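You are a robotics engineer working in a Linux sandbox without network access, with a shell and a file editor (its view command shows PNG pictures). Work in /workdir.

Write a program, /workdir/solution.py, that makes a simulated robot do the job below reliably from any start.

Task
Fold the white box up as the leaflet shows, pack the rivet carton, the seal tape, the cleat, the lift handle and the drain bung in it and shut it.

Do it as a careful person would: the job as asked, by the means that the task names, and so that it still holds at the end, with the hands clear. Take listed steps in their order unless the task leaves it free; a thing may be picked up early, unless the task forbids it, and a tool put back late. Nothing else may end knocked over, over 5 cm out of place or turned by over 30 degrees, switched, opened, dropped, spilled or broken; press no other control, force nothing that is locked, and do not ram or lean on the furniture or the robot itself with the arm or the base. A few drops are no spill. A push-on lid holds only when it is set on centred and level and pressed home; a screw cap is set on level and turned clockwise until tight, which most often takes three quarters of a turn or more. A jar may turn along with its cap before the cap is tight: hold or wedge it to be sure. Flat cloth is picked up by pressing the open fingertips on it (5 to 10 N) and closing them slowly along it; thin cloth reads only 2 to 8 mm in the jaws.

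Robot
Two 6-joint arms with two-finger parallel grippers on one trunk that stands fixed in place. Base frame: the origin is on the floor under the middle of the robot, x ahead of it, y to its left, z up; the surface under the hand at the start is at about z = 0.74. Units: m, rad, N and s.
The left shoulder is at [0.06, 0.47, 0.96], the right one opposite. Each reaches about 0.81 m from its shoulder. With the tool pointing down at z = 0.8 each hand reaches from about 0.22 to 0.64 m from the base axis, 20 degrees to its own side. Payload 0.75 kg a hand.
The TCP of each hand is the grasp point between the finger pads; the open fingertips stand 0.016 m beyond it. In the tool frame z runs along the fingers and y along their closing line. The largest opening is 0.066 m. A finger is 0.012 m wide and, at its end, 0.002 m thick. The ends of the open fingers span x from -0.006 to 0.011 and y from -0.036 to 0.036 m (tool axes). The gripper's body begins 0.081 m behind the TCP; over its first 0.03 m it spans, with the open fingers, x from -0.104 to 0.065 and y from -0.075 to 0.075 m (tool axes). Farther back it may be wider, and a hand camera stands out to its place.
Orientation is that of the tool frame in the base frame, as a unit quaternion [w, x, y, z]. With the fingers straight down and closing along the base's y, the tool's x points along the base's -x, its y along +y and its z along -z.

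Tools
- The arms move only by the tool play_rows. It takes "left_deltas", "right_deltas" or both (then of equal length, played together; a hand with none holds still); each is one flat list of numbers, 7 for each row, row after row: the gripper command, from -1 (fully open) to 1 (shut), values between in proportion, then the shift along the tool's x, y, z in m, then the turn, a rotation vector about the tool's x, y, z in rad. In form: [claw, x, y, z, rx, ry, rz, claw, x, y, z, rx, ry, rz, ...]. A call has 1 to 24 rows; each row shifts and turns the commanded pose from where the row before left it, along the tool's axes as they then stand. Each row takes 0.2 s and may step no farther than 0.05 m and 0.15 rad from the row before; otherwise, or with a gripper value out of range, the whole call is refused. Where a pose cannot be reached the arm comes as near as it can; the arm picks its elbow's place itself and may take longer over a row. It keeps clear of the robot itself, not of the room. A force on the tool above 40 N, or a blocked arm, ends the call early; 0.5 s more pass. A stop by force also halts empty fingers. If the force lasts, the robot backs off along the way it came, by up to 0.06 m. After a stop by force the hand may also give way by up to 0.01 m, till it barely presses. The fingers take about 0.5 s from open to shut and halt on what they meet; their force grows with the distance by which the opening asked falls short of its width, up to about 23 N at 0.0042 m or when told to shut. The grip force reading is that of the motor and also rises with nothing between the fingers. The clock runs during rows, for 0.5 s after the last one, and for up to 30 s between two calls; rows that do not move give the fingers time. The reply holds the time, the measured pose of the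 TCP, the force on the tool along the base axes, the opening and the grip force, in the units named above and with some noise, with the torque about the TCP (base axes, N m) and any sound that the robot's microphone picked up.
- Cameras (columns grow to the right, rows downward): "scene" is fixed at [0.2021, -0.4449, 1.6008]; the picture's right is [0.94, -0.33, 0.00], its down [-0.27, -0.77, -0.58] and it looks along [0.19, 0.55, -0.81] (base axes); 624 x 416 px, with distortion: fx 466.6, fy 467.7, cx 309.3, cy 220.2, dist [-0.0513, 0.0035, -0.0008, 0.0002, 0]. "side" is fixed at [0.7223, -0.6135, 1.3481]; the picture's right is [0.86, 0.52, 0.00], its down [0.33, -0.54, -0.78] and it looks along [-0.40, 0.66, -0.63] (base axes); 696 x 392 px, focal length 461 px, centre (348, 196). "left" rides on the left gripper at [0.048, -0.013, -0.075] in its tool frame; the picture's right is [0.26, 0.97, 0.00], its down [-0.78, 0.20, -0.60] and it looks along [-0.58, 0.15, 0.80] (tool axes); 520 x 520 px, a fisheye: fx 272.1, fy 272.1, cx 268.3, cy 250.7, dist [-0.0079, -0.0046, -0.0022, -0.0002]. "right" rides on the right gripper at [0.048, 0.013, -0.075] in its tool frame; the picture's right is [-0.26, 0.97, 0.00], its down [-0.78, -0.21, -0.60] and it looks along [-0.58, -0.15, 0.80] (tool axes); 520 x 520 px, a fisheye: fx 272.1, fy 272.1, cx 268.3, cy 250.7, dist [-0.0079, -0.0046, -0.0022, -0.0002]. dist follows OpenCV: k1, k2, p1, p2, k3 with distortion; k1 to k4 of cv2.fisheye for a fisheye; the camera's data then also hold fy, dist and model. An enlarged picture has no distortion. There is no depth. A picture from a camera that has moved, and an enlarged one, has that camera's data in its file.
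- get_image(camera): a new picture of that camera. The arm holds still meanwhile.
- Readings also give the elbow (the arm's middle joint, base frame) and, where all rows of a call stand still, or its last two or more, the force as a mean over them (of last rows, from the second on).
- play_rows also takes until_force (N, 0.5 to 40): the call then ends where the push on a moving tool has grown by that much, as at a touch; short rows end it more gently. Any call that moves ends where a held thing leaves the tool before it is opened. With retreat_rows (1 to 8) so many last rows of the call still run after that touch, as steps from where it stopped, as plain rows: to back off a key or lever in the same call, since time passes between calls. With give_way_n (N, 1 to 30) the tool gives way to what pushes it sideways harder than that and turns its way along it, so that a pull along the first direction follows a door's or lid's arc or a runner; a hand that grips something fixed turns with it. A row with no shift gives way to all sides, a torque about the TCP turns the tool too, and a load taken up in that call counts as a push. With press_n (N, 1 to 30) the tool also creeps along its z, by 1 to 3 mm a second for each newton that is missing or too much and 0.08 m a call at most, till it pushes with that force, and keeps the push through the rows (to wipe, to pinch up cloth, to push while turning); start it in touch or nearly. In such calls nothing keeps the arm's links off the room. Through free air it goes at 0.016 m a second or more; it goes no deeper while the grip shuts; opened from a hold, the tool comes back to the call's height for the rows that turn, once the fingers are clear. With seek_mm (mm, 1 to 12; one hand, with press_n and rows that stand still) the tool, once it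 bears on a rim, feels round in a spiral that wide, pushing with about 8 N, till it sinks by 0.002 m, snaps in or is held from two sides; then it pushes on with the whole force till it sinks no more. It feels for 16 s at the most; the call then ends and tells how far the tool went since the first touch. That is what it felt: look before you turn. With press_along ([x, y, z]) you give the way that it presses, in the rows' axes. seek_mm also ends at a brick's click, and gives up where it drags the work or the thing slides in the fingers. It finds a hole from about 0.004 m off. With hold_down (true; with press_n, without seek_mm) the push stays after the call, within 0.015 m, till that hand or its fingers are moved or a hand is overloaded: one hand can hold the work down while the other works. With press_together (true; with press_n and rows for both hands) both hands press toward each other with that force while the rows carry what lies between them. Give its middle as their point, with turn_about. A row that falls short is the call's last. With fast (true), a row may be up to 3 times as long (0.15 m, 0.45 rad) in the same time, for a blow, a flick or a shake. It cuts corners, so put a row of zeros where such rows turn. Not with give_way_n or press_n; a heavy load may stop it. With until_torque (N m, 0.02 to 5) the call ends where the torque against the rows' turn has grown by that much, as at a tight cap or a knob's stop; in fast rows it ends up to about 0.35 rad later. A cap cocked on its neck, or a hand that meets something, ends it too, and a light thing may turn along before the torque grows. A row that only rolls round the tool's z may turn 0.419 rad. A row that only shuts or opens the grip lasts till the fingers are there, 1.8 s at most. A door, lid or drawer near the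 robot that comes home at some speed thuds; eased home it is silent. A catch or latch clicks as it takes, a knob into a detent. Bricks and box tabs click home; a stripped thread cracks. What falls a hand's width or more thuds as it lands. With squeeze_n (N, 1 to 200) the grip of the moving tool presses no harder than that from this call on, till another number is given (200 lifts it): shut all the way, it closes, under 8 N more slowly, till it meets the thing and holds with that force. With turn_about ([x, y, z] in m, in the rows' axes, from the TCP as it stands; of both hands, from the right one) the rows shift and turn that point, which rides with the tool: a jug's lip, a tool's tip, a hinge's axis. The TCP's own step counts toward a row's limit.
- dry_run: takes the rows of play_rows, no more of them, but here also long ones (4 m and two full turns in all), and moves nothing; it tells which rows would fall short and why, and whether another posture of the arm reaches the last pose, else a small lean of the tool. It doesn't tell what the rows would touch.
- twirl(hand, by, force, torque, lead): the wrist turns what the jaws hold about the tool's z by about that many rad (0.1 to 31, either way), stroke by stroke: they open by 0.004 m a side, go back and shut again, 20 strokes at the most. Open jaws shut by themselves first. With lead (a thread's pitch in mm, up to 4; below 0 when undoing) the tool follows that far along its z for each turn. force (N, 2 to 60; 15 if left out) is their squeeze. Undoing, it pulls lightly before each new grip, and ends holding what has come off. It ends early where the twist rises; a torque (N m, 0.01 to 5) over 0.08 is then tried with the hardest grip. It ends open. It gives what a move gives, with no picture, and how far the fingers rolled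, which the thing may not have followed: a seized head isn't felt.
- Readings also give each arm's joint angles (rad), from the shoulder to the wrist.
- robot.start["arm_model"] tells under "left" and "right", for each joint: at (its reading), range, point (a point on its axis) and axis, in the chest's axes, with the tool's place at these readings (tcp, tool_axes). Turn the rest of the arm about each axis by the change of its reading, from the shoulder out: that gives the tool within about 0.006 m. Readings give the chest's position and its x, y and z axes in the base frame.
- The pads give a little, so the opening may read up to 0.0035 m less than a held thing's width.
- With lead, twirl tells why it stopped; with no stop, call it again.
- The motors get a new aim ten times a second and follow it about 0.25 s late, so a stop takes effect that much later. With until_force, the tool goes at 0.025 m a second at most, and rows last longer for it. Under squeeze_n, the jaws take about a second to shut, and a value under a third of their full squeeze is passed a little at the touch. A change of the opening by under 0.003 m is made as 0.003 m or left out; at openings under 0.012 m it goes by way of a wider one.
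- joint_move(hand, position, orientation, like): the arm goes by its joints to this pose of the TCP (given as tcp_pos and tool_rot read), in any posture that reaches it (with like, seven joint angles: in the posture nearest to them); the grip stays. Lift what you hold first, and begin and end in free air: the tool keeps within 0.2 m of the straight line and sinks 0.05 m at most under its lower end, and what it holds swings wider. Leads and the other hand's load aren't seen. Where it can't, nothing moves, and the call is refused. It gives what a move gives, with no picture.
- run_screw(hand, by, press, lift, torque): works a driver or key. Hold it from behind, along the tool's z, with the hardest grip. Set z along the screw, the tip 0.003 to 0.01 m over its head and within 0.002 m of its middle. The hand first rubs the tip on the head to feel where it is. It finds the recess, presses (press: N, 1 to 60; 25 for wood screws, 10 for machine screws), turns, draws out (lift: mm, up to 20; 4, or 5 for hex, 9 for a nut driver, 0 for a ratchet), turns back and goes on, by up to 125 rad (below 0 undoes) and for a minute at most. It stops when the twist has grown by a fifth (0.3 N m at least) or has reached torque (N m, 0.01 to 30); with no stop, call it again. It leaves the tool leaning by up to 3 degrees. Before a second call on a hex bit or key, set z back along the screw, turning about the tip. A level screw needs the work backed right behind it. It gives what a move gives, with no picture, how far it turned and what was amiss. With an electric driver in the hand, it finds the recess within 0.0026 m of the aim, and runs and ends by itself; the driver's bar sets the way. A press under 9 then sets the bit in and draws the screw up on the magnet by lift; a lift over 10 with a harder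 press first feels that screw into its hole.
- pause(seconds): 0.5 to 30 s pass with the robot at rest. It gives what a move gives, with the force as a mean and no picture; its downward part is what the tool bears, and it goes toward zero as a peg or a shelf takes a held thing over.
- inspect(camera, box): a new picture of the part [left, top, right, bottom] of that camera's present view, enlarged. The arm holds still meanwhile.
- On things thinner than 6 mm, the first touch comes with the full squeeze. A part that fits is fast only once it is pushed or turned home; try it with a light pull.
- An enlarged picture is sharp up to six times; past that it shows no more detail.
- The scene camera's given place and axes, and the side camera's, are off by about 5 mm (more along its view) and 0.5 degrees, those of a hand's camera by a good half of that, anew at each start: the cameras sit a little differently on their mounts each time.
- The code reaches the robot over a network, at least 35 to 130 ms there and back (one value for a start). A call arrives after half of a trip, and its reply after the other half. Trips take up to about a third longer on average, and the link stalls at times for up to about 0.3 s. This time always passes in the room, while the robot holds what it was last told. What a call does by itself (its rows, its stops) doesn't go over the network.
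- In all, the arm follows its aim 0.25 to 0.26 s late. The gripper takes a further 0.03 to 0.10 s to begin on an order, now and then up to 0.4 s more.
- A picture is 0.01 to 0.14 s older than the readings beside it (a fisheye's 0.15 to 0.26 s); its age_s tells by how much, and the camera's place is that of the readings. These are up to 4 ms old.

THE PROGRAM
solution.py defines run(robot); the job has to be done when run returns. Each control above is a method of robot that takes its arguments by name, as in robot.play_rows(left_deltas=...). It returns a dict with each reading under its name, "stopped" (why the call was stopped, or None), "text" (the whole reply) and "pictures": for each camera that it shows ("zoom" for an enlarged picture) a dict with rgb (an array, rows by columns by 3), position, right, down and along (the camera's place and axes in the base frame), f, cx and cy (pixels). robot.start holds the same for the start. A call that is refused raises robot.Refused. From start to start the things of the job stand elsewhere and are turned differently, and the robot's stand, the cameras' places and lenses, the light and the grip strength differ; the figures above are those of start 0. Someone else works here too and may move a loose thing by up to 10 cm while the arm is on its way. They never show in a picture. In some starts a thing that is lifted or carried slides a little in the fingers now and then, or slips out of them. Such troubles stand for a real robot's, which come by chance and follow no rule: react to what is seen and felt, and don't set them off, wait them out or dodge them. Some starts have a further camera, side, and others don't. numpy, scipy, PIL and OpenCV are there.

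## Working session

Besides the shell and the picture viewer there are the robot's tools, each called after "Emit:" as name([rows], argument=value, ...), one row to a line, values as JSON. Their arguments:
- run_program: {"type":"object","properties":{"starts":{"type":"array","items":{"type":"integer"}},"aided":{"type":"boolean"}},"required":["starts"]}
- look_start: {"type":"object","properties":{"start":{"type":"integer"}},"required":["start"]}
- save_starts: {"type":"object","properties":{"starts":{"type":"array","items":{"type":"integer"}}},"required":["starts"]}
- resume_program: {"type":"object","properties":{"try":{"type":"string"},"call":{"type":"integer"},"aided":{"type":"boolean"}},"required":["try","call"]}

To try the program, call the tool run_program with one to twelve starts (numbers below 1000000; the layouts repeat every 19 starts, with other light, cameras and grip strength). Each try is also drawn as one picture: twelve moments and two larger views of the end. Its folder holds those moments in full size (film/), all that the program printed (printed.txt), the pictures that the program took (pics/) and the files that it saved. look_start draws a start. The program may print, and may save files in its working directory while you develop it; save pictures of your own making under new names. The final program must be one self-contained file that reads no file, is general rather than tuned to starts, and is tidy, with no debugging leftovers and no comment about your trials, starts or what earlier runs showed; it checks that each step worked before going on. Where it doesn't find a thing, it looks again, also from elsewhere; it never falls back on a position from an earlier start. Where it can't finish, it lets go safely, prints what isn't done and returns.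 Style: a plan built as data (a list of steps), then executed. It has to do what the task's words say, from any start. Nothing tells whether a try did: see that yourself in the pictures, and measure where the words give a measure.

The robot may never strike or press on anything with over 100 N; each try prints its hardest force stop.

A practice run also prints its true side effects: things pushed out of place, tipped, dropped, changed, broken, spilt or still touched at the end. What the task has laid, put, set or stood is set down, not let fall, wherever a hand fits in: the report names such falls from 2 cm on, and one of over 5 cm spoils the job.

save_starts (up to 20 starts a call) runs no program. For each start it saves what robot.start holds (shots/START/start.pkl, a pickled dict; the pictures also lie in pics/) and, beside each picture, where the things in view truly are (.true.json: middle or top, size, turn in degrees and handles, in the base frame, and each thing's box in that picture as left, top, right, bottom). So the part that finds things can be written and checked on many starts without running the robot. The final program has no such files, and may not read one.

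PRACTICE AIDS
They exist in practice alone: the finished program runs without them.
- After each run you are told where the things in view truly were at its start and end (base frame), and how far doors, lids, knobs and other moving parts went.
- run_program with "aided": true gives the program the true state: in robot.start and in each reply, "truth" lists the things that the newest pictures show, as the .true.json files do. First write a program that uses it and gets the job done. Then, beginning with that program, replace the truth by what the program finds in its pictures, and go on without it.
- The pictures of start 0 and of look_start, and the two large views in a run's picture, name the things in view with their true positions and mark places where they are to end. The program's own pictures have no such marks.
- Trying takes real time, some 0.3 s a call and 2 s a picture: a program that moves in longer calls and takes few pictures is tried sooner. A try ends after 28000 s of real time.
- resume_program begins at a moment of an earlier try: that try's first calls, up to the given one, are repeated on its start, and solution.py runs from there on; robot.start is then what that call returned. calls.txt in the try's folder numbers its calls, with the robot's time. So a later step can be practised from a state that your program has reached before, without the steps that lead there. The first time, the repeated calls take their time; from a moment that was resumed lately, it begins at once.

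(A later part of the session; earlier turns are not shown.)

Emit:
resume_program(try="068_start5", call=512, aided=true)

```text
start 5: the program ran to its end; ended at 1017 s after 31 calls; force stops 0; side effects: kit box lid is still touched; picture: runs/072_start5/film.png
truly, at the start (base frame, m): white box middle [0.388, 0.142, 0.741], turned -21.0 degrees; rivet carton middle [0.361, -0.146, 0.75], turned 108.0 degrees; white box inside top [0.389, 0.144, 0.743], turned -21.0 degrees; seal tape middle [0.649, -0.194, 0.749], turned -98.0 degrees; cleat middle [0.51, -0.297, 0.749], turned 33.0 degrees; lift handle middle [0.499, -0.057, 0.75], turned 178.0 degrees; drain bung middle [0.538, -0.183, 0.75], turned 31.0 degrees; white box front wall middle [0.352, 0.048, 0.741], turned to -0.0 degrees (shut 90.0, open 0.0); white box wall top middle [0.342, 0.022, 0.741], turned to -0.0 degrees (shut 90.0, open 0.0); white box inner wall middle [0.333, -0.004, 0.741], turned to -0.0 degrees (shut 90.0, open 0.0); white box left front ear middle [0.234, 0.091, 0.741], turned to -0.0 degrees (shut 90.0, open 0.0); white box left side middle [0.27, 0.187, 0.741], turned to 0.0 degrees (shut 90.0, open 0.0); white box right front ear middle [0.47, 0.002, 0.741], turned to -0.0 degrees (shut 90.0, open 0.0); white box right side middle [0.506, 0.098, 0.741], turned to 0.0 degrees (shut 90.0, open 0.0); white box back wall middle [0.424, 0.237, 0.741], turned to -0.0 degrees (shut 90.0, open 0.0); white box left back ear middle [0.305, 0.281, 0.741], turned to 0.0 degrees (shut 90.0, open 0.0)
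truly, at the end (base frame, m): white box middle [0.39, 0.077, 0.741], turned -13.0 degrees; rivet carton middle [0.423, 0.075, 0.753], turned 79.0 degrees; white box inside top [0.391, 0.079, 0.743], turned -13.0 degrees; seal tape middle [0.364, 0.056, 0.752], turned -28.0 degrees; cleat middle [0.329, 0.089, 0.752], turned 78.0 degrees; lift handle middle [0.458, 0.06, 0.753], turned -102.0 degrees; drain bung middle [0.38, 0.114, 0.753], turned 79.0 degrees; white box lid flap middle [0.374, 0.009, 0.809], turned to 78.6 degrees (shut 90.0, open 0.0); white box lid middle [0.392, 0.084, 0.809], turned to 75.1 degrees (shut 90.0, open 0.0); white box wall top middle [0.373, 0.006, 0.791], turned to 82.3 degrees (shut 90.0, open 0.0); white box front wall middle [0.373, 0.002, 0.766], turned to 89.4 degrees (shut 90.0, open 0.0); white box inner wall middle [0.374, 0.009, 0.767], turned to 96.8 degrees (shut 90.0, open 0.0); white box back wall middle [0.408, 0.152, 0.766], turned to 90.0 degrees (shut 90.0, open 0.0); white box right back ear middle [0.479, 0.132, 0.766], turned to 89.6 degrees (shut 90.0, open 0.0); white box right lid wing middle [0.483, 0.055, 0.792], turned to 94.3 degrees (shut 90.0, open 0.0); white box left back ear middle [0.335, 0.166, 0.766], turned to 89.6 degrees (shut 90.0, open 0.0)
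truly, parts that move: white box front wall turns from 90 (shut) to 0 (open) degrees: -0 at the start, -0 to 89.5 on the way, 89.4 at the end; white box wall top turns from 90 (shut) to 0 (open) degrees: -0 at the start, -0 to 82.3 on the way, 82.3 at the end; white box inner wall turns from 90 (shut) to 0 (open) degrees: -0 at the start, -0 to 96.8 on the way, 96.8 at the end; white box left front ear turns from 90 (shut) to 0 (open) degrees: -0 at the start, -0 to -0 on the way, -0 at the end; white box left side turns from 90 (shut) to 0 (open) degrees: 0 at the start, 0 to 89.7 on the way, 89.7 at the end; white box right front ear turns from 90 (shut) to 0 (open) degrees: -0 at the start, -0 to -0 on the way, -0 at the end; white box right side turns from 90 (shut) to 0 (open) degrees: 0 at the start, 0 to 90 on the way, 90 at the end; white box back wall turns from 90 (shut) to 0 (open) degrees: -0 at the start, -0 to 90.5 on the way, 90 at the end
```

```bash
cd /workdir; bash dev/p.sh 072 533
```

```text
533 lid 57 | l [2.4 31.3 82.6] e[2.4 4.9 -1.1] F[-3.8 4.6 3.1] g50.0 | r [2.3 -79.9 44.1] e[2.3 2.1 2.1] F[-0.9 -3.6 2.2] g50.5
pic 535 off[2 2]-0 lid=57
536 ready | l [2. 28.5 83. ] e[2. 2.1 -0.7] F[-3.2 3.3 3.2] g50.0 | r [-1.1 -67.2 129.2] e[-1.1 0.4 1.1] F[-0.8 -4.7 1.1] g50.5
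pic 537 off[1 -1]-0 nbe=90
538 tuck | l [4.1 31.1 81.7] e[4.1 4.7 -1.9] F[-2.6 5.2 4.5] g50.2 | r [2.8 -50.9 109. ] e[2.8 -3. 0.6] F[-2.5 -12.1 4.8] g50.7
pic 539 off[3 1]-0 back=84 flap=92 lid=67
540 entry | l [4. 28. 70.4] e[4. 8.7 1.3] F[-9.8 10.1 13.6] g50.3 | r [3.6 -58.1 80.9] e[3.6 2.9 12.2] F[-3.3 -7.3 12.6] g50.2
pic 541 off[3 6]-0 flap=80 lid=78
542 in | l [4.2 24.8 70.6] e[4.2 7.5 9.8] F[-11.4 12.7 23. ] g50.3 | r [5.1 -64.5 73.7] e[5.1 4.5 11.7] F[-0.6 -4.4 9.4] g50.7
pic 543 off[3 6]-0 back=90 lid=74
== 543 end
```

```bash
cd /workdir; python3 - <<'E'
exec(open('/workdir/dev/ed.py').read())
put('moves','''
def from_front(box, v, z):
    """The shut fingertips, leaning towards the box's front."""
    return at(box, (0, v, z), lean(50, 90), 180, 0)

def flap_push(box, lid, flap, clear=0):
    """The fingertips on the outside of the flap."""
    up, v = polar(142.9, -lid) + polar(31, -lid - flap) + polar(2 + clear, 90 - lid - flap)
    return from_front(box, 76.5 + v, 50.6 + up)
''')
put('job','''
    def shut_lid(self):
        """Raise the back wall, fold the lid down with the wings inside, tuck the flap in and press the lid home."""
        rig = self.rig

        def lid_angle():
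            _, v, z = self.local("left")
            return np.degrees(np.arctan2(76.5 - v, z - 50.6)) + 1.5

        rig.ground.mark(self.loose_things())
        self.make_room(lambda box: [{"left": lid_raise(box)[::3], "right": from_front(box, -100, 40)},
                                    {"left": [lid_push(box, a, 90) for a in (60, 84)],
                                     "right": [flap_push(box, 60, 66, 10), from_front(box, -62, 62)]}])
        self.go("right", from_front(self.box, -100, 40).but(gap=0.05), 0.08)
        self.go("left", lid_raise(self.box)[0])
        self.watch(*HANDS, loose={"back": (15, 70)})
        box = self.box
        rig.move(right=[from_front(box, *place) for place in ((-100, 100), (-100, 40), (-80, 40))])
        self.box = box.copy({"back": 50, "lid": 38})
        rig.move(speed=0.08, left=lid_raise(box))
        rig.move(speed=0.04, left=[lid_push(box, *step) for step in np.linspace((max(box["lid"], 30), 60), (60, 90), 4)])
        show(f"lid {lid_angle():.0f}"), peek(r=0, cams=["right"])
        require(lid_angle() > 53, "the wings did not go in")
        rig.move(right=[from_front(box, -105, z) for z in (50, 115)])
        lid = lid_angle()
        rig.move(right=flap_push(box, lid, box["flap"], 10))
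        rig.settle("right", 0.002, tries=2)
        show(f"ready {lid:.0f}"), peek(r=0, cams=["right"])
        rig.move(speed=0.04, right=[flap_push(box, lid, a) for a in (box["flap"], 82, 98)])
        show("tuck"), peek(r=0, cams=["right"])
        rig.move(speed=0.03, left=lid_push(box, 74, 90, 2), right=flap_push(box, 73, 100))
        show("entry"), peek(r=0, cams=["right"])
        rig.move(speed=0.015, left=lid_push(box, 77, 90, 4), right=from_front(box, -61, 62))
        show("over"), peek(r=0, cams=["right"])
        rig.move(speed=0.03, left=lid_push(box, 84, 90, 5), right=from_front(box, -70, 62))
        show(f"in {lid_angle():.0f}"), peek(r=0, cams=["right"])
        require(lid_angle() > 80, "the flap did not go in")
        rig.move(right=[from_front(box, -110, 75), from_front(box, -150, 120).but(gap=0.06)])
        rig.move(speed=0.04, rest=10, left=lid_push(box, 90, 90, 16))
        show("down", "left"), peek(r=0, cams=["right"])
        self.box = box.copy({"back": 88, "lid": 92, "flap": 88})
        self.lift("left", by=0.14)
        rig.wait(3)
        self.pictures(HANDS, 0.1), peek()
''')
E
python3 dev/mk.py x1 068_start5 512
```

```text
(no output)
```

Emit:
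resume_program(try="068_start5", call=512, aided=true)

```text
start 5: the program ran to its end; ended at 1039 s after 42 calls; force stops 0; side effects: none; picture: runs/073_start5/film.png
truly, at the start (base frame, m): white box middle [0.388, 0.142, 0.741], turned -21.0 degrees; rivet carton middle [0.361, -0.146, 0.75], turned 108.0 degrees; white box inside top [0.389, 0.144, 0.743], turned -21.0 degrees; seal tape middle [0.649, -0.194, 0.749], turned -98.0 degrees; cleat middle [0.51, -0.297, 0.749], turned 33.0 degrees; lift handle middle [0.499, -0.057, 0.75], turned 178.0 degrees; drain bung middle [0.538, -0.183, 0.75], turned 31.0 degrees; white box front wall middle [0.352, 0.048, 0.741], turned to -0.0 degrees (shut 90.0, open 0.0); white box wall top middle [0.342, 0.022, 0.741], turned to -0.0 degrees (shut 90.0, open 0.0); white box inner wall middle [0.333, -0.004, 0.741], turned to -0.0 degrees (shut 90.0, open 0.0); white box left front ear middle [0.234, 0.091, 0.741], turned to -0.0 degrees (shut 90.0, open 0.0); white box left side middle [0.27, 0.187, 0.741], turned to 0.0 degrees (shut 90.0, open 0.0); white box right front ear middle [0.47, 0.002, 0.741], turned to -0.0 degrees (shut 90.0, open 0.0); white box right side middle [0.506, 0.098, 0.741], turned to 0.0 degrees (shut 90.0, open 0.0); white box back wall middle [0.424, 0.237, 0.741], turned to -0.0 degrees (shut 90.0, open 0.0); white box left back ear middle [0.305, 0.281, 0.741], turned to 0.0 degrees (shut 90.0, open 0.0)
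truly, at the end (base frame, m): white box middle [0.368, 0.074, 0.741], turned -14.0 degrees; rivet carton middle [0.401, 0.07, 0.753], turned 78.0 degrees; white box inside top [0.368, 0.075, 0.743], turned -14.0 degrees; seal tape middle [0.342, 0.053, 0.752], turned -28.0 degrees; cleat middle [0.307, 0.085, 0.752], turned 78.0 degrees; lift handle middle [0.435, 0.055, 0.753], turned -102.0 degrees; lamp rocker middle [0.42, -0.38, 0.759], turned -87.0 degrees; lamp rocker middle [0.42, -0.436, 0.759], turned -94.0 degrees; lamp rocker middle [0.42, -0.492, 0.759], turned -88.0 degrees; horn rocker middle [0.42, -0.548, 0.759], turned -92.0 degrees; voltmeter middle [0.505, -0.395, 0.754], turned -86.0 degrees; power outlet barrel middle [0.505, -0.47, 0.76], turned -90.0 degrees; main switch grip middle [0.505, -0.538, 0.756], turned -96.0 degrees; white box left back ear middle [0.314, 0.163, 0.766], turned to 89.4 degrees (shut 90.0, open 0.0); cube relay middle [0.58, -0.405, 0.758], turned -85.0 degrees; white box back wall middle [0.387, 0.149, 0.766], turned to 87.5 degrees (shut 90.0, open 0.0)
truly, parts that move: white box front wall turns from 90 (shut) to 0 (open) degrees: -0 at the start, -0 to 89.5 on the way, 89.5 at the end; white box wall top turns from 90 (shut) to 0 (open) degrees: -0 at the start, -0 to 82.4 on the way, 82.4 at the end; white box inner wall turns from 90 (shut) to 0 (open) degrees: -0 at the start, -0 to 96.8 on the way, 96.7 at the end; white box left front ear turns from 90 (shut) to 0 (open) degrees: -0 at the start, -0 to -0 on the way, -0 at the end; white box left side turns from 90 (shut) to 0 (open) degrees: 0 at the start, 0 to 89.7 on the way, 89.7 at the end; white box right front ear turns from 90 (shut) to 0 (open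) degrees: -0 at the start, -0 to -0 on the way, -0 at the end; white box right side turns from 90 (shut) to 0 (open) degrees: 0 at the start, 0 to 90 on the way, 89.9 at the end; white box back wall turns from 90 (shut) to 0 (open) degrees: -0 at the start, -0 to 90.5 on the way, 87.5 at the end
```

```bash
cd /workdir; bash dev/p.sh 073 528
```

```text
530 lid 59 | l [3.1 3.9 96.7] e[3.1 4.5 -0.3] F[-4.1 4.4 1.1] g50.0 | r [-0.5 -78.9 40.3] e[-0.5 1.1 0.3] F[-1.2 -5.2 1.5] g0.0
pic 531 off[1 0]-0 back=90 fbe=90 lid=58
533 ready 60 | l [2.8 1.9 97. ] e[2.8 2.5 -0.1] F[-3.1 4.5 1.6] g50.0 | r [-0.6 -79. 114.4] e[-0.6 -0.2 0.8] F[-1.6 -3.2 1.6] g0.0
pic 534 off[1 -1]-0
535 tuck | l [2.8 1.9 96.8] e[2.8 2.5 -0.3] F[-3.9 4.2 1.9] g50.0 | r [1. -61.2 96.7] e[1. -0.7 1.8] F[-0.4 -5.9 2.9] g0.0
pic 536 off[1 -1]-0 flap=99
537 entry | l [2.4 -5.9 77. ] e[2.4 3.3 -1.3] F[-3.6 3.5 2. ] g50.2 | r [1.2 -65.8 62.5] e[1.2 0.2 0.6] F[0.5 -0.8 1.6] g0.0
pic 538 off[1 -1]-0 lid=77
539 over | l [1.2 -6.9 69.7] e[1.2 3.6 -4.4] F[-3.9 3.1 2.6] g50.2 | r [3.1 -62.9 61.9] e[3.1 -1.9 -0.1] F[-0.9 -6.5 3.6] g0.0
pic 540 off[1 2]-1 back=87 flap=92 lid=84
541 in 86 | l [0.8 -9.2 59.3] e[0.8 3.4 -4.6] F[-2.6 1.7 3.1] g50.2 | r [-0.8 -68. 64.1] e[-0.8 2. 2.1] F[1.7 4.9 -3.8] g0.0
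pic 542 off[0 3]-1 lid=90
544 down | l [-0.7 -11.1 51.1] e[-0.7 2.4 -4. ] F[-3.8 3.4 17.1] g49.5
pic 545 off[0 3]-1 back=90 flap=88
pic 552 off[0 3]-1 lid=93
== 554 end
```

```bash
cd /workdir && ls dev && wc -l dev/{base,vision,body,things,rig,moves,packing,job,devtools,all}.py && cp -r dev /tmp/dev_ctx10 && cat dev/job.py
```

```text
all.py
base.py
body.py
body0.py
cal0.py
devtools.py
dry.py
dryall.sh
e1.py
e10.py
e11.py
e12.py
e13.py
e14.py
e15.py
e15_works.py
e16.py
e2.py
e3.py
e4.py
e5.py
e6.py
e7.py
e8.py
e9.py
ed.py
evw.py
fing0.py
fing1.py
flatfit.py
geo0.py
job.py
job_old.py
kin0.py
load.py
mk.py
mont.py
moves.py
o.sh
off.py
p.sh
packing.py
parts.txt
poses.py
q0.py
rect0.py
rewatch.py
rig.py
sag0.py
sag1.py
sag2.py
sag3.py
simple.py
t.sh
t_top.py
t_vis.py
things.py
tips.py
tscan.py
vision.py
vt.py
world.py
x1.py
   189 dev/base.py
   438 dev/vision.py
   127 dev/body.py
   121 dev/things.py
   225 dev/rig.py
   250 dev/moves.py
    51 dev/packing.py
   607 dev/job.py
   115 dev/devtools.py
    16 dev/all.py
  2139 total


# ---------------------------------------------------------------- the job
PARK = {"left": Goal([0.26, 0.42, 1.05], DOWN, OPEN), "right": Goal([0.27, -0.40, 1.03], DOWN, OPEN)}
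# Where the hands look from: place, lean, its heading, the camera's side. First round the blank, then over the table.
ROUND_BLANK = {
    "left": [((0, 0.10, 0.20), 0, 0, 180), ((0, 0.12, 0.15), 30, -60, 110), ((0.04, 0.04, 0.14), 30, 20, 120),
             ((0, 0, 0.14), 10, -45, 60), ((-0.05, 0.04, 0.14), 30, -140, 100), ((0, -0.02, 0.18), 10, 120, 220)],
    "right": [((0, -0.24, 0.20), 5, 90, 230), ((0, -0.16, 0.14), 35, 70, 270), ((0.05, -0.20, 0.13), 35, 10, 240),
              ((0, -0.12, 0.13), 50, 70, 150), ((-0.05, -0.18, 0.13), 35, 140, 300), ((0, -0.24, 0.12), 10, 60, 280)]}
OVER_TABLE = {
    "left": [((0.46, 0.08, 0.17), 10, -45, 140)],
    "right": [((0.47, -0.08, 0.17), 15, 45, 100), ((0.55, -0.20, 0.17), 10, 30, 190), ((0.35, -0.22, 0.17), 0, 0, 180)]}


class Job:
    def __init__(self, robot):
        self.rig, self.box, self.taken_at = Rig(robot), None, {}
        self.things = {entry[0]: Thing(*entry) for entry in THINGS}

    # ------------------------------------------------------------ looking
    def tour(self, hand, stations, origin=(0, 0)):
        views = []
        for place, tilt, heading, side in stations:
            goal = Goal(np.add([*origin, TABLE], place), aim(lean(tilt, heading), x=level(side)), OPEN)
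            self.rig.move(speed=0.2, rest=2, **{hand: self.rig.way(hand, self.rig.goal[hand], goal)})
            views.append(self.rig.look(hand))
            self.rig.learn_trim(hand)
        return views

    def survey(self):
        """Find the blank, calibrate arms and cameras on it, and find what else is on the table."""
        rig = self.rig
        rig.move(speed=0.2, **PARK)
        fixed, own = [rig.look(name) for name in rig.lenses if name not in HANDS], []
        rough = find_blank(fixed + [View(rig.robot.start["pictures"]["left"], "left")], [0.4, 0.1], 0.3,
                           np.radians(np.arange(-180, 180, 5)))[1]
        for h, farthest in zip(HANDS, (0.25, 0.16)):
            origin = np.clip(rough.t[:2, 3], (0.34, 0.05), (0.40, farthest))
            views = self.tour(h, ROUND_BLANK[h], origin) + self.tour(h, OVER_TABLE[h])
            rig.cal.mount[h] = find_mount(views, rig.cal.mount[h])
            rig.move(speed=0.2, **{h: PARK[h]})
            own += views
        box, used = rig.cal.add(fixed + own, rough)
        require(min(map(used.count, HANDS)) >= 3, "the blank was not seen well")
        for view in own:
            rig.place(view)
        self.box, overhead = box, Overhead(own)
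        self.note_things(overhead)
        rig.ground.survey(overhead, box, self.loose_things())

    def loose_things(self, but=None):
        return [t for t in self.things.values() if t.t is not None and t is not but]

    def note_things(self, overhead):
        for thing in self.things.values():
            score, t = thing.find(overhead, (0.48, -0.12), 0.3)
            thing.t = t if score > SEEN else None
            note_thing(thing, score, t)

    def pictures(self, hands, margin):
        balls = box_balls(self.box)[:, :3]
        middle = (balls.min(0) + balls.max(0)) / 2
        radius = np.linalg.norm(balls - middle, axis=1).max() + margin
        return [self.rig.look(name) if name in HANDS else self.rig.look(name, middle, radius)
                for name in self.rig.lenses if name in hands or name not in HANDS]

    def watch(self, *hands, shift=0.012, loose=None):
        """Fit the box to new pictures from the fixed cameras and these hands."""
        box, views = self.box.copy(), self.pictures(hands, shift)
        matched, sought = locate(box, views, shift, loose or {})
        compare(box, views, matched, sought, loose)
        require(matched.sum() > max(60, 0.35 * sought.sum()), "the box is not seen where it should be")
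        self.box = box

    def find_box(self, creases, shift=0.13):
        """Look for the box with both hands, from one side after another."""
        loose = {name: (-10, 125) for name in creases}
        for heading in (0, 50, -50):
            x, y = np.clip(self.box.t[:2, 3], (0.3, 0.05), (0.42, 0.3))
            self.tour("left", [((x, y + 0.1, 0.25), 15, -60, 150 + heading)])
            self.tour("right", [((x, y - 0.22, 0.2), 30, 70, 250 + heading)])
            with contextlib.suppress(Trouble):
                return self.watch(*HANDS, shift=shift, loose=loose)
        raise Trouble("the box was not found")

    # ------------------------------------------------------------ small moves
    def local(self, hand):
        """The fingertips in the box's axes (mm)."""
        return (self.rig.tip(hand)[:3, 3] - [*self.box.t[:2, 3], TABLE]) @ rz(self.box.yaw) * 1000

    def go(self, hand, goal, above=0.0):
        """Travel to a place in free air; the other hand gives way if it is idle."""
        rig, other = self.rig, self.rig.goal[OTHER[hand]]
        if other.gap > 0.02 and not other.push.any() and rig.rooms(**rig.goal | {hand: goal})["the other arm"] < 0.02:
            rig.travel(OTHER[hand], PARK[OTHER[hand]], box_balls(self.box))
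        rig.travel(hand, goal.but(UP * above, push=(0, 0, 0)), box_balls(self.box))

    def park(self, *hands):
        for h in hands or HANDS:
            if np.linalg.norm(self.rig.goal[h].p - PARK[h].p) > 0.01:
                self.go(h, PARK[h])

    def press(self, **goals):
        for h, goal in goals.items():
            self.go(h, goal, 0.012)
            self.rig.settle(h, 0.002, tries=2)
        self.rig.move(speed=0.04, **goals)

    def hold(self, goal):
        if np.linalg.norm(goal.p - self.rig.goal["right"].p) > 0.012:
            self.press(right=goal)

    def lift(self, *hands, by=0.05):
        self.rig.move(rest=1, **{h: [self.rig.here(h), self.rig.here(h).but(UP * by)] for h in hands})

    def take(self, hand, goal, gap, thick=BOARD):
        """Come in with open jaws and shut them on board of that thickness."""
        self.rig.move(speed=0.07, **{hand: goal.but(gap=gap)})
        require(np.linalg.norm(self.rig.miss(hand)) < 0.009, "the fingers met something")
        self.rig.settle(hand, 0.002, tries=2)
        self.rig.move(rest=2, **{hand: goal})
        require(0.3 * thick < self.rig.gap(hand) < thick + 0.003, "the fingers missed the board")

    def let_go(self, hand, gap, back=0.04):
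        here = self.rig.here(hand).but(gap=gap)
        self.rig.move(rest=1, **{hand: [here, here, here, backed(here, back)]})

    def hold_tray(self):
        if np.linalg.norm(wall_grip(self.box).p - self.rig.goal["right"].p) > 0.02:
            self.go("right", backed(wall_grip(self.box), 0.055, 0.04))
            self.watch("right")
            self.take("right", wall_grip(self.box), 0.04, 3 * BOARD)
            self.rig.move(right=self.rig.goal["right"].but(push=-4 * UP))

    def leave_tray(self):
        if np.linalg.norm(wall_grip(self.box).p - self.rig.goal["right"].p) < 0.02:
            self.let_go("right", 0.03, 0.06)

    # ------------------------------------------------------------ making room
    def best_place(self, paths, things, rising, wanted=0.006):
        """The place for the box, near where it lies, that leaves most room."""
        rig, now = self.rig, np.array([*self.box.t[:2, 3], self.box.yaw])
        states = [self.box] + [self.box.copy({rising: angle}) for angle in (20, 40) if rising]
        shape = np.unique(np.vstack([box_balls(box.put(0, 0, 0), 0.015) for box in states]), axis=0)

        def merit(p, least):
            cost, balls = 0.012 * np.linalg.norm((p - now) * [1, 1, 0.15]), shape.copy()
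            balls[:, :2] = shape[:, :2] @ rz(p[2])[:2, :2].T + p[:2]
            room = wanted if p is now else min(wanted, rig.ground.room(balls) - 0.003, off_deck(balls) - 0.003)
            for thing in things:
                room = min(room, 0.2 * (cdist(balls[:, :2], thing.t[None, :2, 3]).min() - 0.06))
            for path in paths(self.box.put(*p)) if room - cost > least else ():
                room = min(room, rig.room(**path)) if room - cost > least else room
            return room - cost

        stay = merit(now, -1)
        best = stay + 0.002, now
        if stay < 0.001:
            grid = list(itertools.product(np.arange(0.30, 0.47, 0.03), np.arange(0.06, 0.31, 0.04), (-0.4, -0.2, 0, 0.2)))
            steps = np.array(list(itertools.product((-1, 0, 1), repeat=3))) * [0.01, 0.014, 0.07]
            for k in range(3):
                for p in best[1] + steps / k if k else np.array(grid):
                    best = max(best, (merit(p, best[0]), p), key=first)
            note_place(stay, best, paths)
        return self.box.put(*best[1])

    def make_room(self, paths, things=(), rising=None):
        """Bring the box to where there is room for the hands' paths, for taking these things and for a rising panel."""
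        for attempt in range(7):
            step = difference(self.best_place(paths, things, rising).t, self.box.t)
            length = np.linalg.norm(step * [1, 1, 1, 0, 0, 0.15])
            if length < 0.008:
                return
            way = [self.box.put(*(self.box.t[:2, 3] + k * step[:2]), self.box.yaw + k * step[5]) for k in np.linspace(0, 1, 6)]
            sides = [s for s in SIDES if self.box[SIDES[s]] > 75]
            self.leave_tray()
            self.drag(way, sides) if sides else self.slide(way, length, 5 + 1.5 * attempt)

    def slide(self, way, length, force):
        """Slide the flat blank with both hands pressing on it, as far as they have room; it follows them only in part."""
        rig = self.rig
        for count in (6, 4, 3):
            pads = {h: rig.roomiest({h: [pad(box, h, u, v, tilt, skew) for box in way[:count]]} for v in vs for skew in (0, -20, 20)
                                    for tilt in (20, 32, 44) for u in (0, -60, 70))[h]
                    for h, vs in zip(HANDS, ((150, 40), (-155, -100)))}
            if rig.room(**pads) > -0.002:
                break
        self.press(**{h: pads[h][0] for h in HANDS})
        drag = {h: force * unit(pads[h][-1].p - pads[h][0].p) for h in HANDS}
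        rig.move(speed=0.14, **{h: [g.but(0.08 * (g.p - pads[h][0].p), push=g.push + drag[h]) for g in pads[h][1:]] for h in HANDS})
        self.box = way[count // 2]
        self.lift(*HANDS, by=0.08)
        self.watch(*HANDS, shift=0.025 + 0.55 * length)

    def drag(self, way, sides):
        """Move the box by one of its upright sides."""
        self.park("right")
        path = self.rig.roomiest({"left": [side_grip(box, s, tilt) for box in way]} for tilt in (0, 20) for s in sides)["left"]
        self.go("left", backed(path[0], 0.05, 0.034))
        self.take("left", path[0], 0.034)
        self.rig.move(left=[g.but(UP * 0.001) for g in path])
        self.box = way[-1]
        self.let_go("left", 0.034, 0.09)
        self.watch("left", shift=0.025)

    # ------------------------------------------------------------ folding
    def fold_side(self, s):
        if self.box[SIDES[s]] < 3:
            self.start_side(s)
        if self.box[SIDES[s]] < 14:
            self.wedge_side(s)
        if self.box[SIDES[s]] < 82:
            self.raise_side(s)

    def start_side(self, s):
        """Pinch the side's front ear by its edges and roll it up, so that the side stays off the table."""
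        rig, name = self.rig, SIDES[s]
        self.make_room(lambda box: [{"left": [ear_pinch(box, s, 106, -143, 50, 0)] + ear_roll(box, s, (25, 48))},
                                    side_hands(box, s)], rising=name)
        self.park("right")
        self.go("left", ear_pinch(self.box, s, 106, -143, 50, 0), 0.014)
        self.watch("left")
        box = self.box
        rig.move(speed=0.03, left=[ear_pinch(box, s, u, -143, 50, 0) for u in (106, 102)])
        rig.settle("left", 0.001, (1, 0, 1))
        for force in (0, 5):
            rig.move(speed=0.03, left=ear_pinch(box, s, 102, -129.5, 50, force))
        rig.move(speed=0.06, rest=3, left=[ear_pinch(box, s, 104).but(gap=0.028)] * 2 + ear_roll(box, s, [5], 8)
                 + ear_roll(box, s, (12, 24, 36, 48), 17))
        show("roll", "left"), peek(r=0, cams=["left"])
        rig.move(speed=0.06, rest=1, left=ear_roll(box, s, [38], 10) + ear_roll(box, s, [28])
                 + [ear_roll(box, s, [22])[0].but(gap=0.048)])
        self.box[name] = 20
        self.go("left", side_push(self.box, s, 20, 20), 0.05)
        self.watch("left", shift=0.045, loose={name: (0, 40)})
        require(self.box[name] > 1, "the side did not come off the table")

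    def wedge_side(self, s):
        """Bend the side up far enough for an upright finger to push it."""
        rig, name, start = self.rig, SIDES[s], self.box[SIDES[s]]
        self.make_room(lambda box: [{"left": [side_wedge(box, s, start, 8), side_wedge(box, s, 50)], "right": front_pins(box)[0]}])
        box = self.box
        self.press(left=side_wedge(box, s, start, 8, 0, -2), right=front_pins(box)[0])
        rig.move(speed=0.03, rest=3, left=[side_wedge(box, s, start, 0, 9, -2)]
                 + [side_wedge(box, s, a, 0, 10, 4) for a in np.linspace(start, 52, 5)])
        show("wedge"), peek(r=0, cams=["left"])
        rig.move(left=[side_wedge(box, s, 25), side_wedge(box, s, 25, 25)])
        self.box[name] = 22
        self.lift("left")
        self.watch("left", shift=0.025, loose={name: (0, 40)})
        require(self.box[name] > 12, "the side did not bend up")

    def raise_side(self, s):
        """Push the side over, well past upright, so that it springs back to upright."""
        rig, name, start = self.rig, SIDES[s], min(self.box[SIDES[s]], 80)
        self.make_room(lambda box: [side_hands(box, s)], rising=name)
        self.go("left", side_push(self.box, s, start, 12), 0.04)
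        self.hold(front_pins(self.box)[0])
        rig.move(speed=0.07, left=[side_push(self.box, s, start, 12)]
                 + [side_push(self.box, s, a) for a in np.linspace(start, 155, 10)])
        for angle in range(159, 176, 4):
            u, _, z = self.local("left")
            if np.degrees(np.arctan2(z - 3.3, abs(u) - 68.5)) < 147:
                rig.move(rest=2, left=side_push(self.box, s, angle))
< truncated lines 341-403 >
...   self.watch("left")
            rig.move(speed=0.05, right=roll_path(self.box))
            show("rolled", "right"), peek(0, -60, 0.13)
            self.lift("left", by=0.1)
            self.park("left")
            rig.move(right=[wall_pinch(self.box, 5, 15, 32).but(-0.003 * UP), wall_pinch(self.box, -12, 35, 36)])
            rig.settle("right", 0.002)
            show("tilted", "right"), peek(0, -60, 0.13)
            rig.move(rest=5, right=wall_pinch(self.box, -12, 35, 0))
            show("shut", "right"), peek(0, -60, 0.13)
            require(rig.gap("right") < 0.013, "the double wall did not shut")
            rig.move(rest=2, right=wall_pinch(self.box, -5, 35, 0).but(push=-8 * UP))
            for squeeze in (12, 8, 5, 3):
                rig.move(rest=6, squeeze=squeeze, right=rig.goal["right"])
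            self.box = self.box.copy({"front": 90, "top": 81, "inner": 99})
            self.let_go("right", 0.04, 0.09)
            self.watch("right", shift=0.02, loose={"front": (30, 95)})
        require(self.box["front"] > 80, "the front wall sprang back")

    def lock_front(self):
        """Press the wall's top till both tabs have clicked."""
        self.park("right")
        for u, force in ((0, 9), (-55, 14), (50, 14), (0, 24)):
            if self.rig.clicks < 2:
                self.press(**self.rig.roomiest({"left": ridge_press(self.box, u, tilt, force)} for tilt in (4, 12, 20)))
                show("ridge", "left"), peek(0, -60, 0.13)
        require(self.rig.clicks >= 2, "the tabs did not click")
        self.box.lock()
        self.park("left")

    def stand_lid(self):
        """Tip the tray so that the flap comes off the table, and lift the lid by it till the back wall's crease gives."""
        rig = self.rig

        def paths(box):
            flap = flap_turn(pitched(box, 19), [(0, 0, 0)])[0]
            return [{"right": [wall_grip(box), wall_grip(pitched(box, 22))], "left": [backed(flap, 0.04, 0.064), flap]},
                    {"right": wall_grip(box), "left": flap_turn(box, [(35, 0, 0), (60, 7, 0), (90, 14, 0)])}]

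        if self.box["back"] < 28:
            self.make_room(paths, rising="back")
            self.hold_tray()
            flat, back = self.box, self.box["back"]
            rig.move(rest=1, right=[wall_grip(pitched(flat, a)).but(push=-3 * UP) for a in (7, 15, 22)])
            self.box = pitched(flat, 20)
            self.go("left", backed(flap_turn(self.box, [(back, 0, 0)])[0], 0.04, 0.064))
            self.watch("left", loose={"back": (back - 12, back + 12)})
            self.take("left", flap_turn(self.box, [self.box.lid_angles])[0], 0.064)
            steps = [(pitched(self.box, 19 - 19 * k), (35 * k, 0, 0)) for k in (0.33, 0.66, 1)]
            rig.move(right=[wall_grip(box).but(push=-4 * UP) for box, _ in steps],
                     left=[flap_turn(box, [angles])[0] for box, angles in steps])
            self.box = pitched(self.box, 0)
            rig.move(rest=12, left=flap_turn(self.box, np.linspace((35, 0, 0), (90, 14, 0), 6)))
            rig.move(left=flap_turn(self.box, np.linspace((90, 14, 0), (45, 0, 0), 5)))
            self.box["back"] = 40
            self.let_go("left", 0.05)
            self.watch("left", loose={"back": (0, 80)})
        require(self.box["back"] > 26, "the lid does not stay off the table")

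    def fold_wing(self, s):
        """Turn the wing in by its faces."""
        rig, name = self.rig, SIDES[s] + " wing"

        def path(box, count):
            return wing_turn(box, s, np.linspace(box[name], 138, count))

        if self.box[name] < 60:
            self.make_room(lambda box: [{"right": wall_grip(box), "left": [backed(path(box, 1)[0], 0.05, 0.05)] + path(box, 4)}])
            self.hold_tray()
            self.go("left", backed(path(self.box, 1)[0], 0.05, 0.05))
            self.watch("left", loose={"back": (20, 65)})
            self.take("left", path(self.box, 1)[0], 0.05)
            rig.move(speed=0.07, rest=8, left=path(self.box, 9))
            rig.move(speed=0.07, left=wing_turn(self.box, s, (120, 105, 90, 78)))
            self.box[name] = 75
            self.let_go("left", 0.025, 0.06)
            self.watch("left", loose={"back": (20, 65), name: (0, 110)})
        require(self.box[name] > 55, "the wing does not stay up")

    def crease_wing(self, s):
        """Pinch the wing down on the lid, rolling the hand so that nothing has to slide; it springs back to square."""
        rig, name = self.rig, SIDES[s] + " wing"

        def path(box):
            return wing_pinch(box, s, ((74, 38), (95, 24), (116, 4), (132, -12), (143, -18), (165, 0)))

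        if self.box[name] < 88:
            self.make_room(lambda box: [{"right": wall_grip(box), "left": [backed(path(box)[0], 0.105, OPEN)] + path(box)[::2]}])
            self.hold_tray()
            self.go("left", backed(path(self.box)[0], 0.105, OPEN))
            self.watch("left", loose={"back": (20, 65)})
            rig.move(speed=0.07, left=path(self.box)[0].but(gap=OPEN))
            rig.settle("left", 0.002, tries=2)
            rig.move(speed=0.05, rest=14, left=path(self.box)[:1] * 2 + path(self.box))
            show(name, "left"), peek(0, 100, 0.16, w=80)
            rig.move(speed=0.07, left=wing_pinch(self.box, s, ((145, 8), (125, 17), (105, 25), (85, 32)), 8))
            self.box[name] = 93
            self.let_go("left", OPEN, 0.105)
            self.watch("left", loose={"back": (20, 65), name: (50, 110)})
        require(self.box[name] >= 88, "the wing does not stay square")

    def fold_flap(self):
        """Turn the flap up by its faces. It stays short of square: its spring is what holds the lid shut."""
        rig = self.rig

        def path(box, count):
            return flap_turn(box, np.linspace(box.lid_angles, (35, 0, 118), count))

        if self.box["flap"] < 55:
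            self.make_room(lambda box: [{"right": wall_grip(box), "left": [backed(path(box, 1)[0], 0.04, 0.05)] + path(box, 4)}])
            self.hold_tray()
            self.go("left", backed(path(self.box, 1)[0], 0.04, 0.05))
            self.watch("left", loose={"back": (15, 65)})
            self.take("left", path(self.box, 1)[0], 0.05)
            rig.move(rest=12, left=path(self.box, 9))
            rig.move(left=flap_turn(self.box, np.linspace((35, 0, 118), (42, 0, 66), 5)))
            self.box["flap"] = 66
            self.let_go("left", 0.03)
            self.watch("left", loose={"back": (10, 80), "flap": (0, 110)})
        self.leave_tray()
        require(self.box["flap"] > 50, "the flap does not stay up")

    # ------------------------------------------------------------ packing
    def ready_tray(self):
        """Bring the tray within the right hand's reach."""
        self.make_room(lambda box: [slot_reach(box, "right", thing) for thing in self.things.values()], self.loose_things())
        self.park()

    def seek_thing(self, thing, places):
        """Look for a thing from above each of these places in turn, then all over the table."""
        for p in places:
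            (hand, goal), = self.rig.roomiest({h: look_down(h, p, tilt)} for tilt in (0, 20, 40) for h in HANDS[::-1]).items()
            self.park(OTHER[hand])
            self.go(hand, goal)
            if self.sight(thing, hand, p):
                return
        self.park()
        views = [view for h in HANDS for view in self.tour(h, OVER_TABLE[h]) + (self.park(h) or [])]
        self.note_things(Overhead(views))
        require(thing.t is not None, f"the {thing.name} was not found")

    def sight(self, thing, hand, near):
        score, t = thing.find(Overhead([self.rig.look(hand)]), near, 0.12)
        thing.t = t if score > SEEN else None
        note_thing(thing, score, t)
        return score > SEEN

    def pack(self, name):
        rig, thing = self.rig, self.things[name]
        for _ in range(8):
            if thing.t is None:
                self.seek_thing(thing, [])
            rig.ground.mark(self.loose_things())
            self.make_room(lambda box: [rig.roomiest(slot_reach(box, h, thing) for h in HANDS)], [thing])
            rig.ground.mark(self.loose_things(but=thing))
            planned, (hand, grip, place) = thing.t, Packer(rig, self.box, thing).plan()
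            print("   plan", hand, grip, in_tray(self.box, place))
            self.park(OTHER[hand])
            self.go(hand, grasp(thing, thing.t, *grip).but(gap=OPEN), CARRY)
            if not self.sight(thing, hand, planned[:3, 3]):
                self.seek_thing(thing, [planned[:3, 3]])
            elif thing.align(planned) and self.shift(thing, hand, grip, place) and in_tray(self.box, place):
                del self.things[name]
                return
        raise Trouble(f"the {name} could not be held")

    def shift(self, thing, hand, grip, place):
        """Take a thing and set it down at a place; tells whether it got there."""
        rig, width = self.rig, thing.width(grip[0])
        take, drop = grasp(thing, thing.t, *grip), grasp(thing, place, *grip[:2]).but(gap=0)

        def held():
            return bool(abs(rig.gap(hand) - width) < 0.3 * width + 0.003)

        rig.move(**{hand: take.but(UP * 0.028)})
        rig.settle(hand, 0.0015, tries=2)
        rig.move(speed=0.05, **{hand: take})
        show("take", hand)
        require(rig.miss(hand)[2] > -0.007, "the fingers met something")
        rig.move(rest=7, squeeze=thing.squeeze, **{hand: take.but(gap=0)})
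        self.taken_at[hand], rig.lost_at = take, take.p
        show("shut", hand)
        for path in ([take.but(UP * CARRY, gap=0)], rig.way(hand, take.but(UP * CARRY), drop.but(UP * CARRY))):
            if held():
                rig.move(speed=0.12, squeeze=thing.squeeze, **{hand: path})
        if held():
            rig.settle(hand, 0.0015, tries=2, squeeze=thing.squeeze)
            peek(r=0, cams=[hand])
            rig.move(speed=0.05, squeeze=thing.squeeze, **{hand: drop})
        show("drop", hand)
        arrived = held()
        del self.taken_at[hand]
        here = rig.here(hand).but(gap=rig.gap(hand) + 0.007)
        rig.move(**{hand: [here] * 4 + [here.but(UP * CARRY)] * arrived})
        thing.t = place
        if not arrived:
            self.seek_thing(thing, [rig.lost_at])
        return arrived

    # ------------------------------------------------------------ shutting
    def shut_lid(self):
        """Raise the back wall, fold the lid down with the wings inside, tuck the flap in and press the lid home."""
        rig = self.rig

        def lid_angle():
            _, v, z = self.local("left")
            return np.degrees(np.arctan2(76.5 - v, z - 50.6)) + 1.5

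        rig.ground.mark(self.loose_things())
        self.make_room(lambda box: [{"left": lid_raise(box)[::3], "right": from_front(box, -100, 40)},
                                    {"left": [lid_push(box, a, 90) for a in (60, 84)],
                                     "right": [flap_push(box, 60, 66, 10), from_front(box, -62, 62)]}])
        self.go("right", from_front(self.box, -100, 40).but(gap=0.05), 0.08)
        self.go("left", lid_raise(self.box)[0])
        self.watch(*HANDS, loose={"back": (15, 70)})
        box = self.box
        rig.move(right=[from_front(box, *place) for place in ((-100, 100), (-100, 40), (-80, 40))])
        self.box = box.copy({"back": 50, "lid": 38})
        rig.move(speed=0.08, left=lid_raise(box))
        rig.move(speed=0.04, left=[lid_push(box, *step) for step in np.linspace((max(box["lid"], 30), 60), (60, 90), 4)])
        show(f"lid {lid_angle():.0f}"), peek(r=0, cams=["right"])
        require(lid_angle() > 53, "the wings did not go in")
        rig.move(right=[from_front(box, -105, z) for z in (50, 115)])
        lid = lid_angle()
        rig.move(right=flap_push(box, lid, box["flap"], 10))
        rig.settle("right", 0.002, tries=2)
        show(f"ready {lid:.0f}"), peek(r=0, cams=["right"])
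        rig.move(speed=0.04, right=[flap_push(box, lid, a) for a in (box["flap"], 82, 98)])
        show("tuck"), peek(r=0, cams=["right"])
        rig.move(speed=0.03, left=lid_push(box, 74, 90, 2), right=flap_push(box, 73, 100))
        show("entry"), peek(r=0, cams=["right"])
        rig.move(speed=0.015, left=lid_push(box, 77, 90, 4), right=from_front(box, -61, 62))
        show("over"), peek(r=0, cams=["right"])
        rig.move(speed=0.03, left=lid_push(box, 84, 90, 5), right=from_front(box, -70, 62))
        show(f"in {lid_angle():.0f}"), peek(r=0, cams=["right"])
        require(lid_angle() > 80, "the flap did not go in")
        rig.move(right=[from_front(box, -110, 75), from_front(box, -150, 120).but(gap=0.06)])
        rig.move(speed=0.04, rest=10, left=lid_push(box, 90, 90, 16))
        show("down", "left"), peek(r=0, cams=["right"])
        self.box = box.copy({"back": 88, "lid": 92, "flap": 88})
        self.lift("left", by=0.14)
        rig.wait(3)
        self.pictures(HANDS, 0.1), peek()

    # ------------------------------------------------------------ when a step has failed
    def stand_back(self):
        """Set down what is held, let go and take the hands away."""
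        rig = self.rig
        for h in HANDS:
            with contextlib.suppress(Trouble):
                if h in self.taken_at:
                    back = self.taken_at.pop(h).but(gap=0)
                    above = rig.goal[h].but(UP * max(back.p[2] + CARRY - rig.goal[h].p[2], 0))
                    rig.move(squeeze=7, **{h: [above] + rig.way(h, above, back.but(UP * CARRY)) + [back]})
            with contextlib.suppress(Trouble):
                if np.linalg.norm(rig.goal[h].p - PARK[h].p) > 0.01:
                    self.let_go(h, min(rig.gap(h) + 0.016, OPEN), 0.06)
        if self.box:
            self.box = pitched(self.box, 0)
            self.park()


FRONT, LID = ["front", "top", "inner"], ["back", "lid", "flap"]
# Each step: what it is, how it is done and with what, and the creases that it may have moved if it fails.
PLAN = [
    ("find the blank and the things", Job.survey, (), []),
    *[(f"fold the {SIDES[s]} side up", Job.fold_side, (s,), [SIDES[s], ear_name(s, -1), ear_name(s, 1)]) for s in (1, -1)],
    *[(f"fold the {ear_name(*ear)} in", Job.fold_ear, ear, [ear_name(*ear)]) for ear in ((-1, 1), (1, 1), (1, -1), (-1, -1))],
    ("raise the front wall", Job.raise_front, (), ["front"]),
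    ("roll the inner wall over", Job.roll_front, (), FRONT),
    ("press the tabs home", Job.lock_front, (), []),
    ("lift the lid off the table", Job.stand_lid, (), ["back"]),
    *[(f"{verb} the {SIDES[s]} wing", step, (s,), ["back", SIDES[s] + " wing"])
      for s in (1, -1) for verb, step in (("fold", Job.fold_wing), ("crease", Job.crease_wing))],
    ("fold the flap", Job.fold_flap, (), LID),
    ("bring the tray near the things", Job.ready_tray, (), []),
    *[(f"pack the {entry[0]}", Job.pack, entry[:1], []) for entry in THINGS],
    ("shut the lid", Job.shut_lid, (), LID),
    ("take the hands away", Job.park, (), []),
]
```

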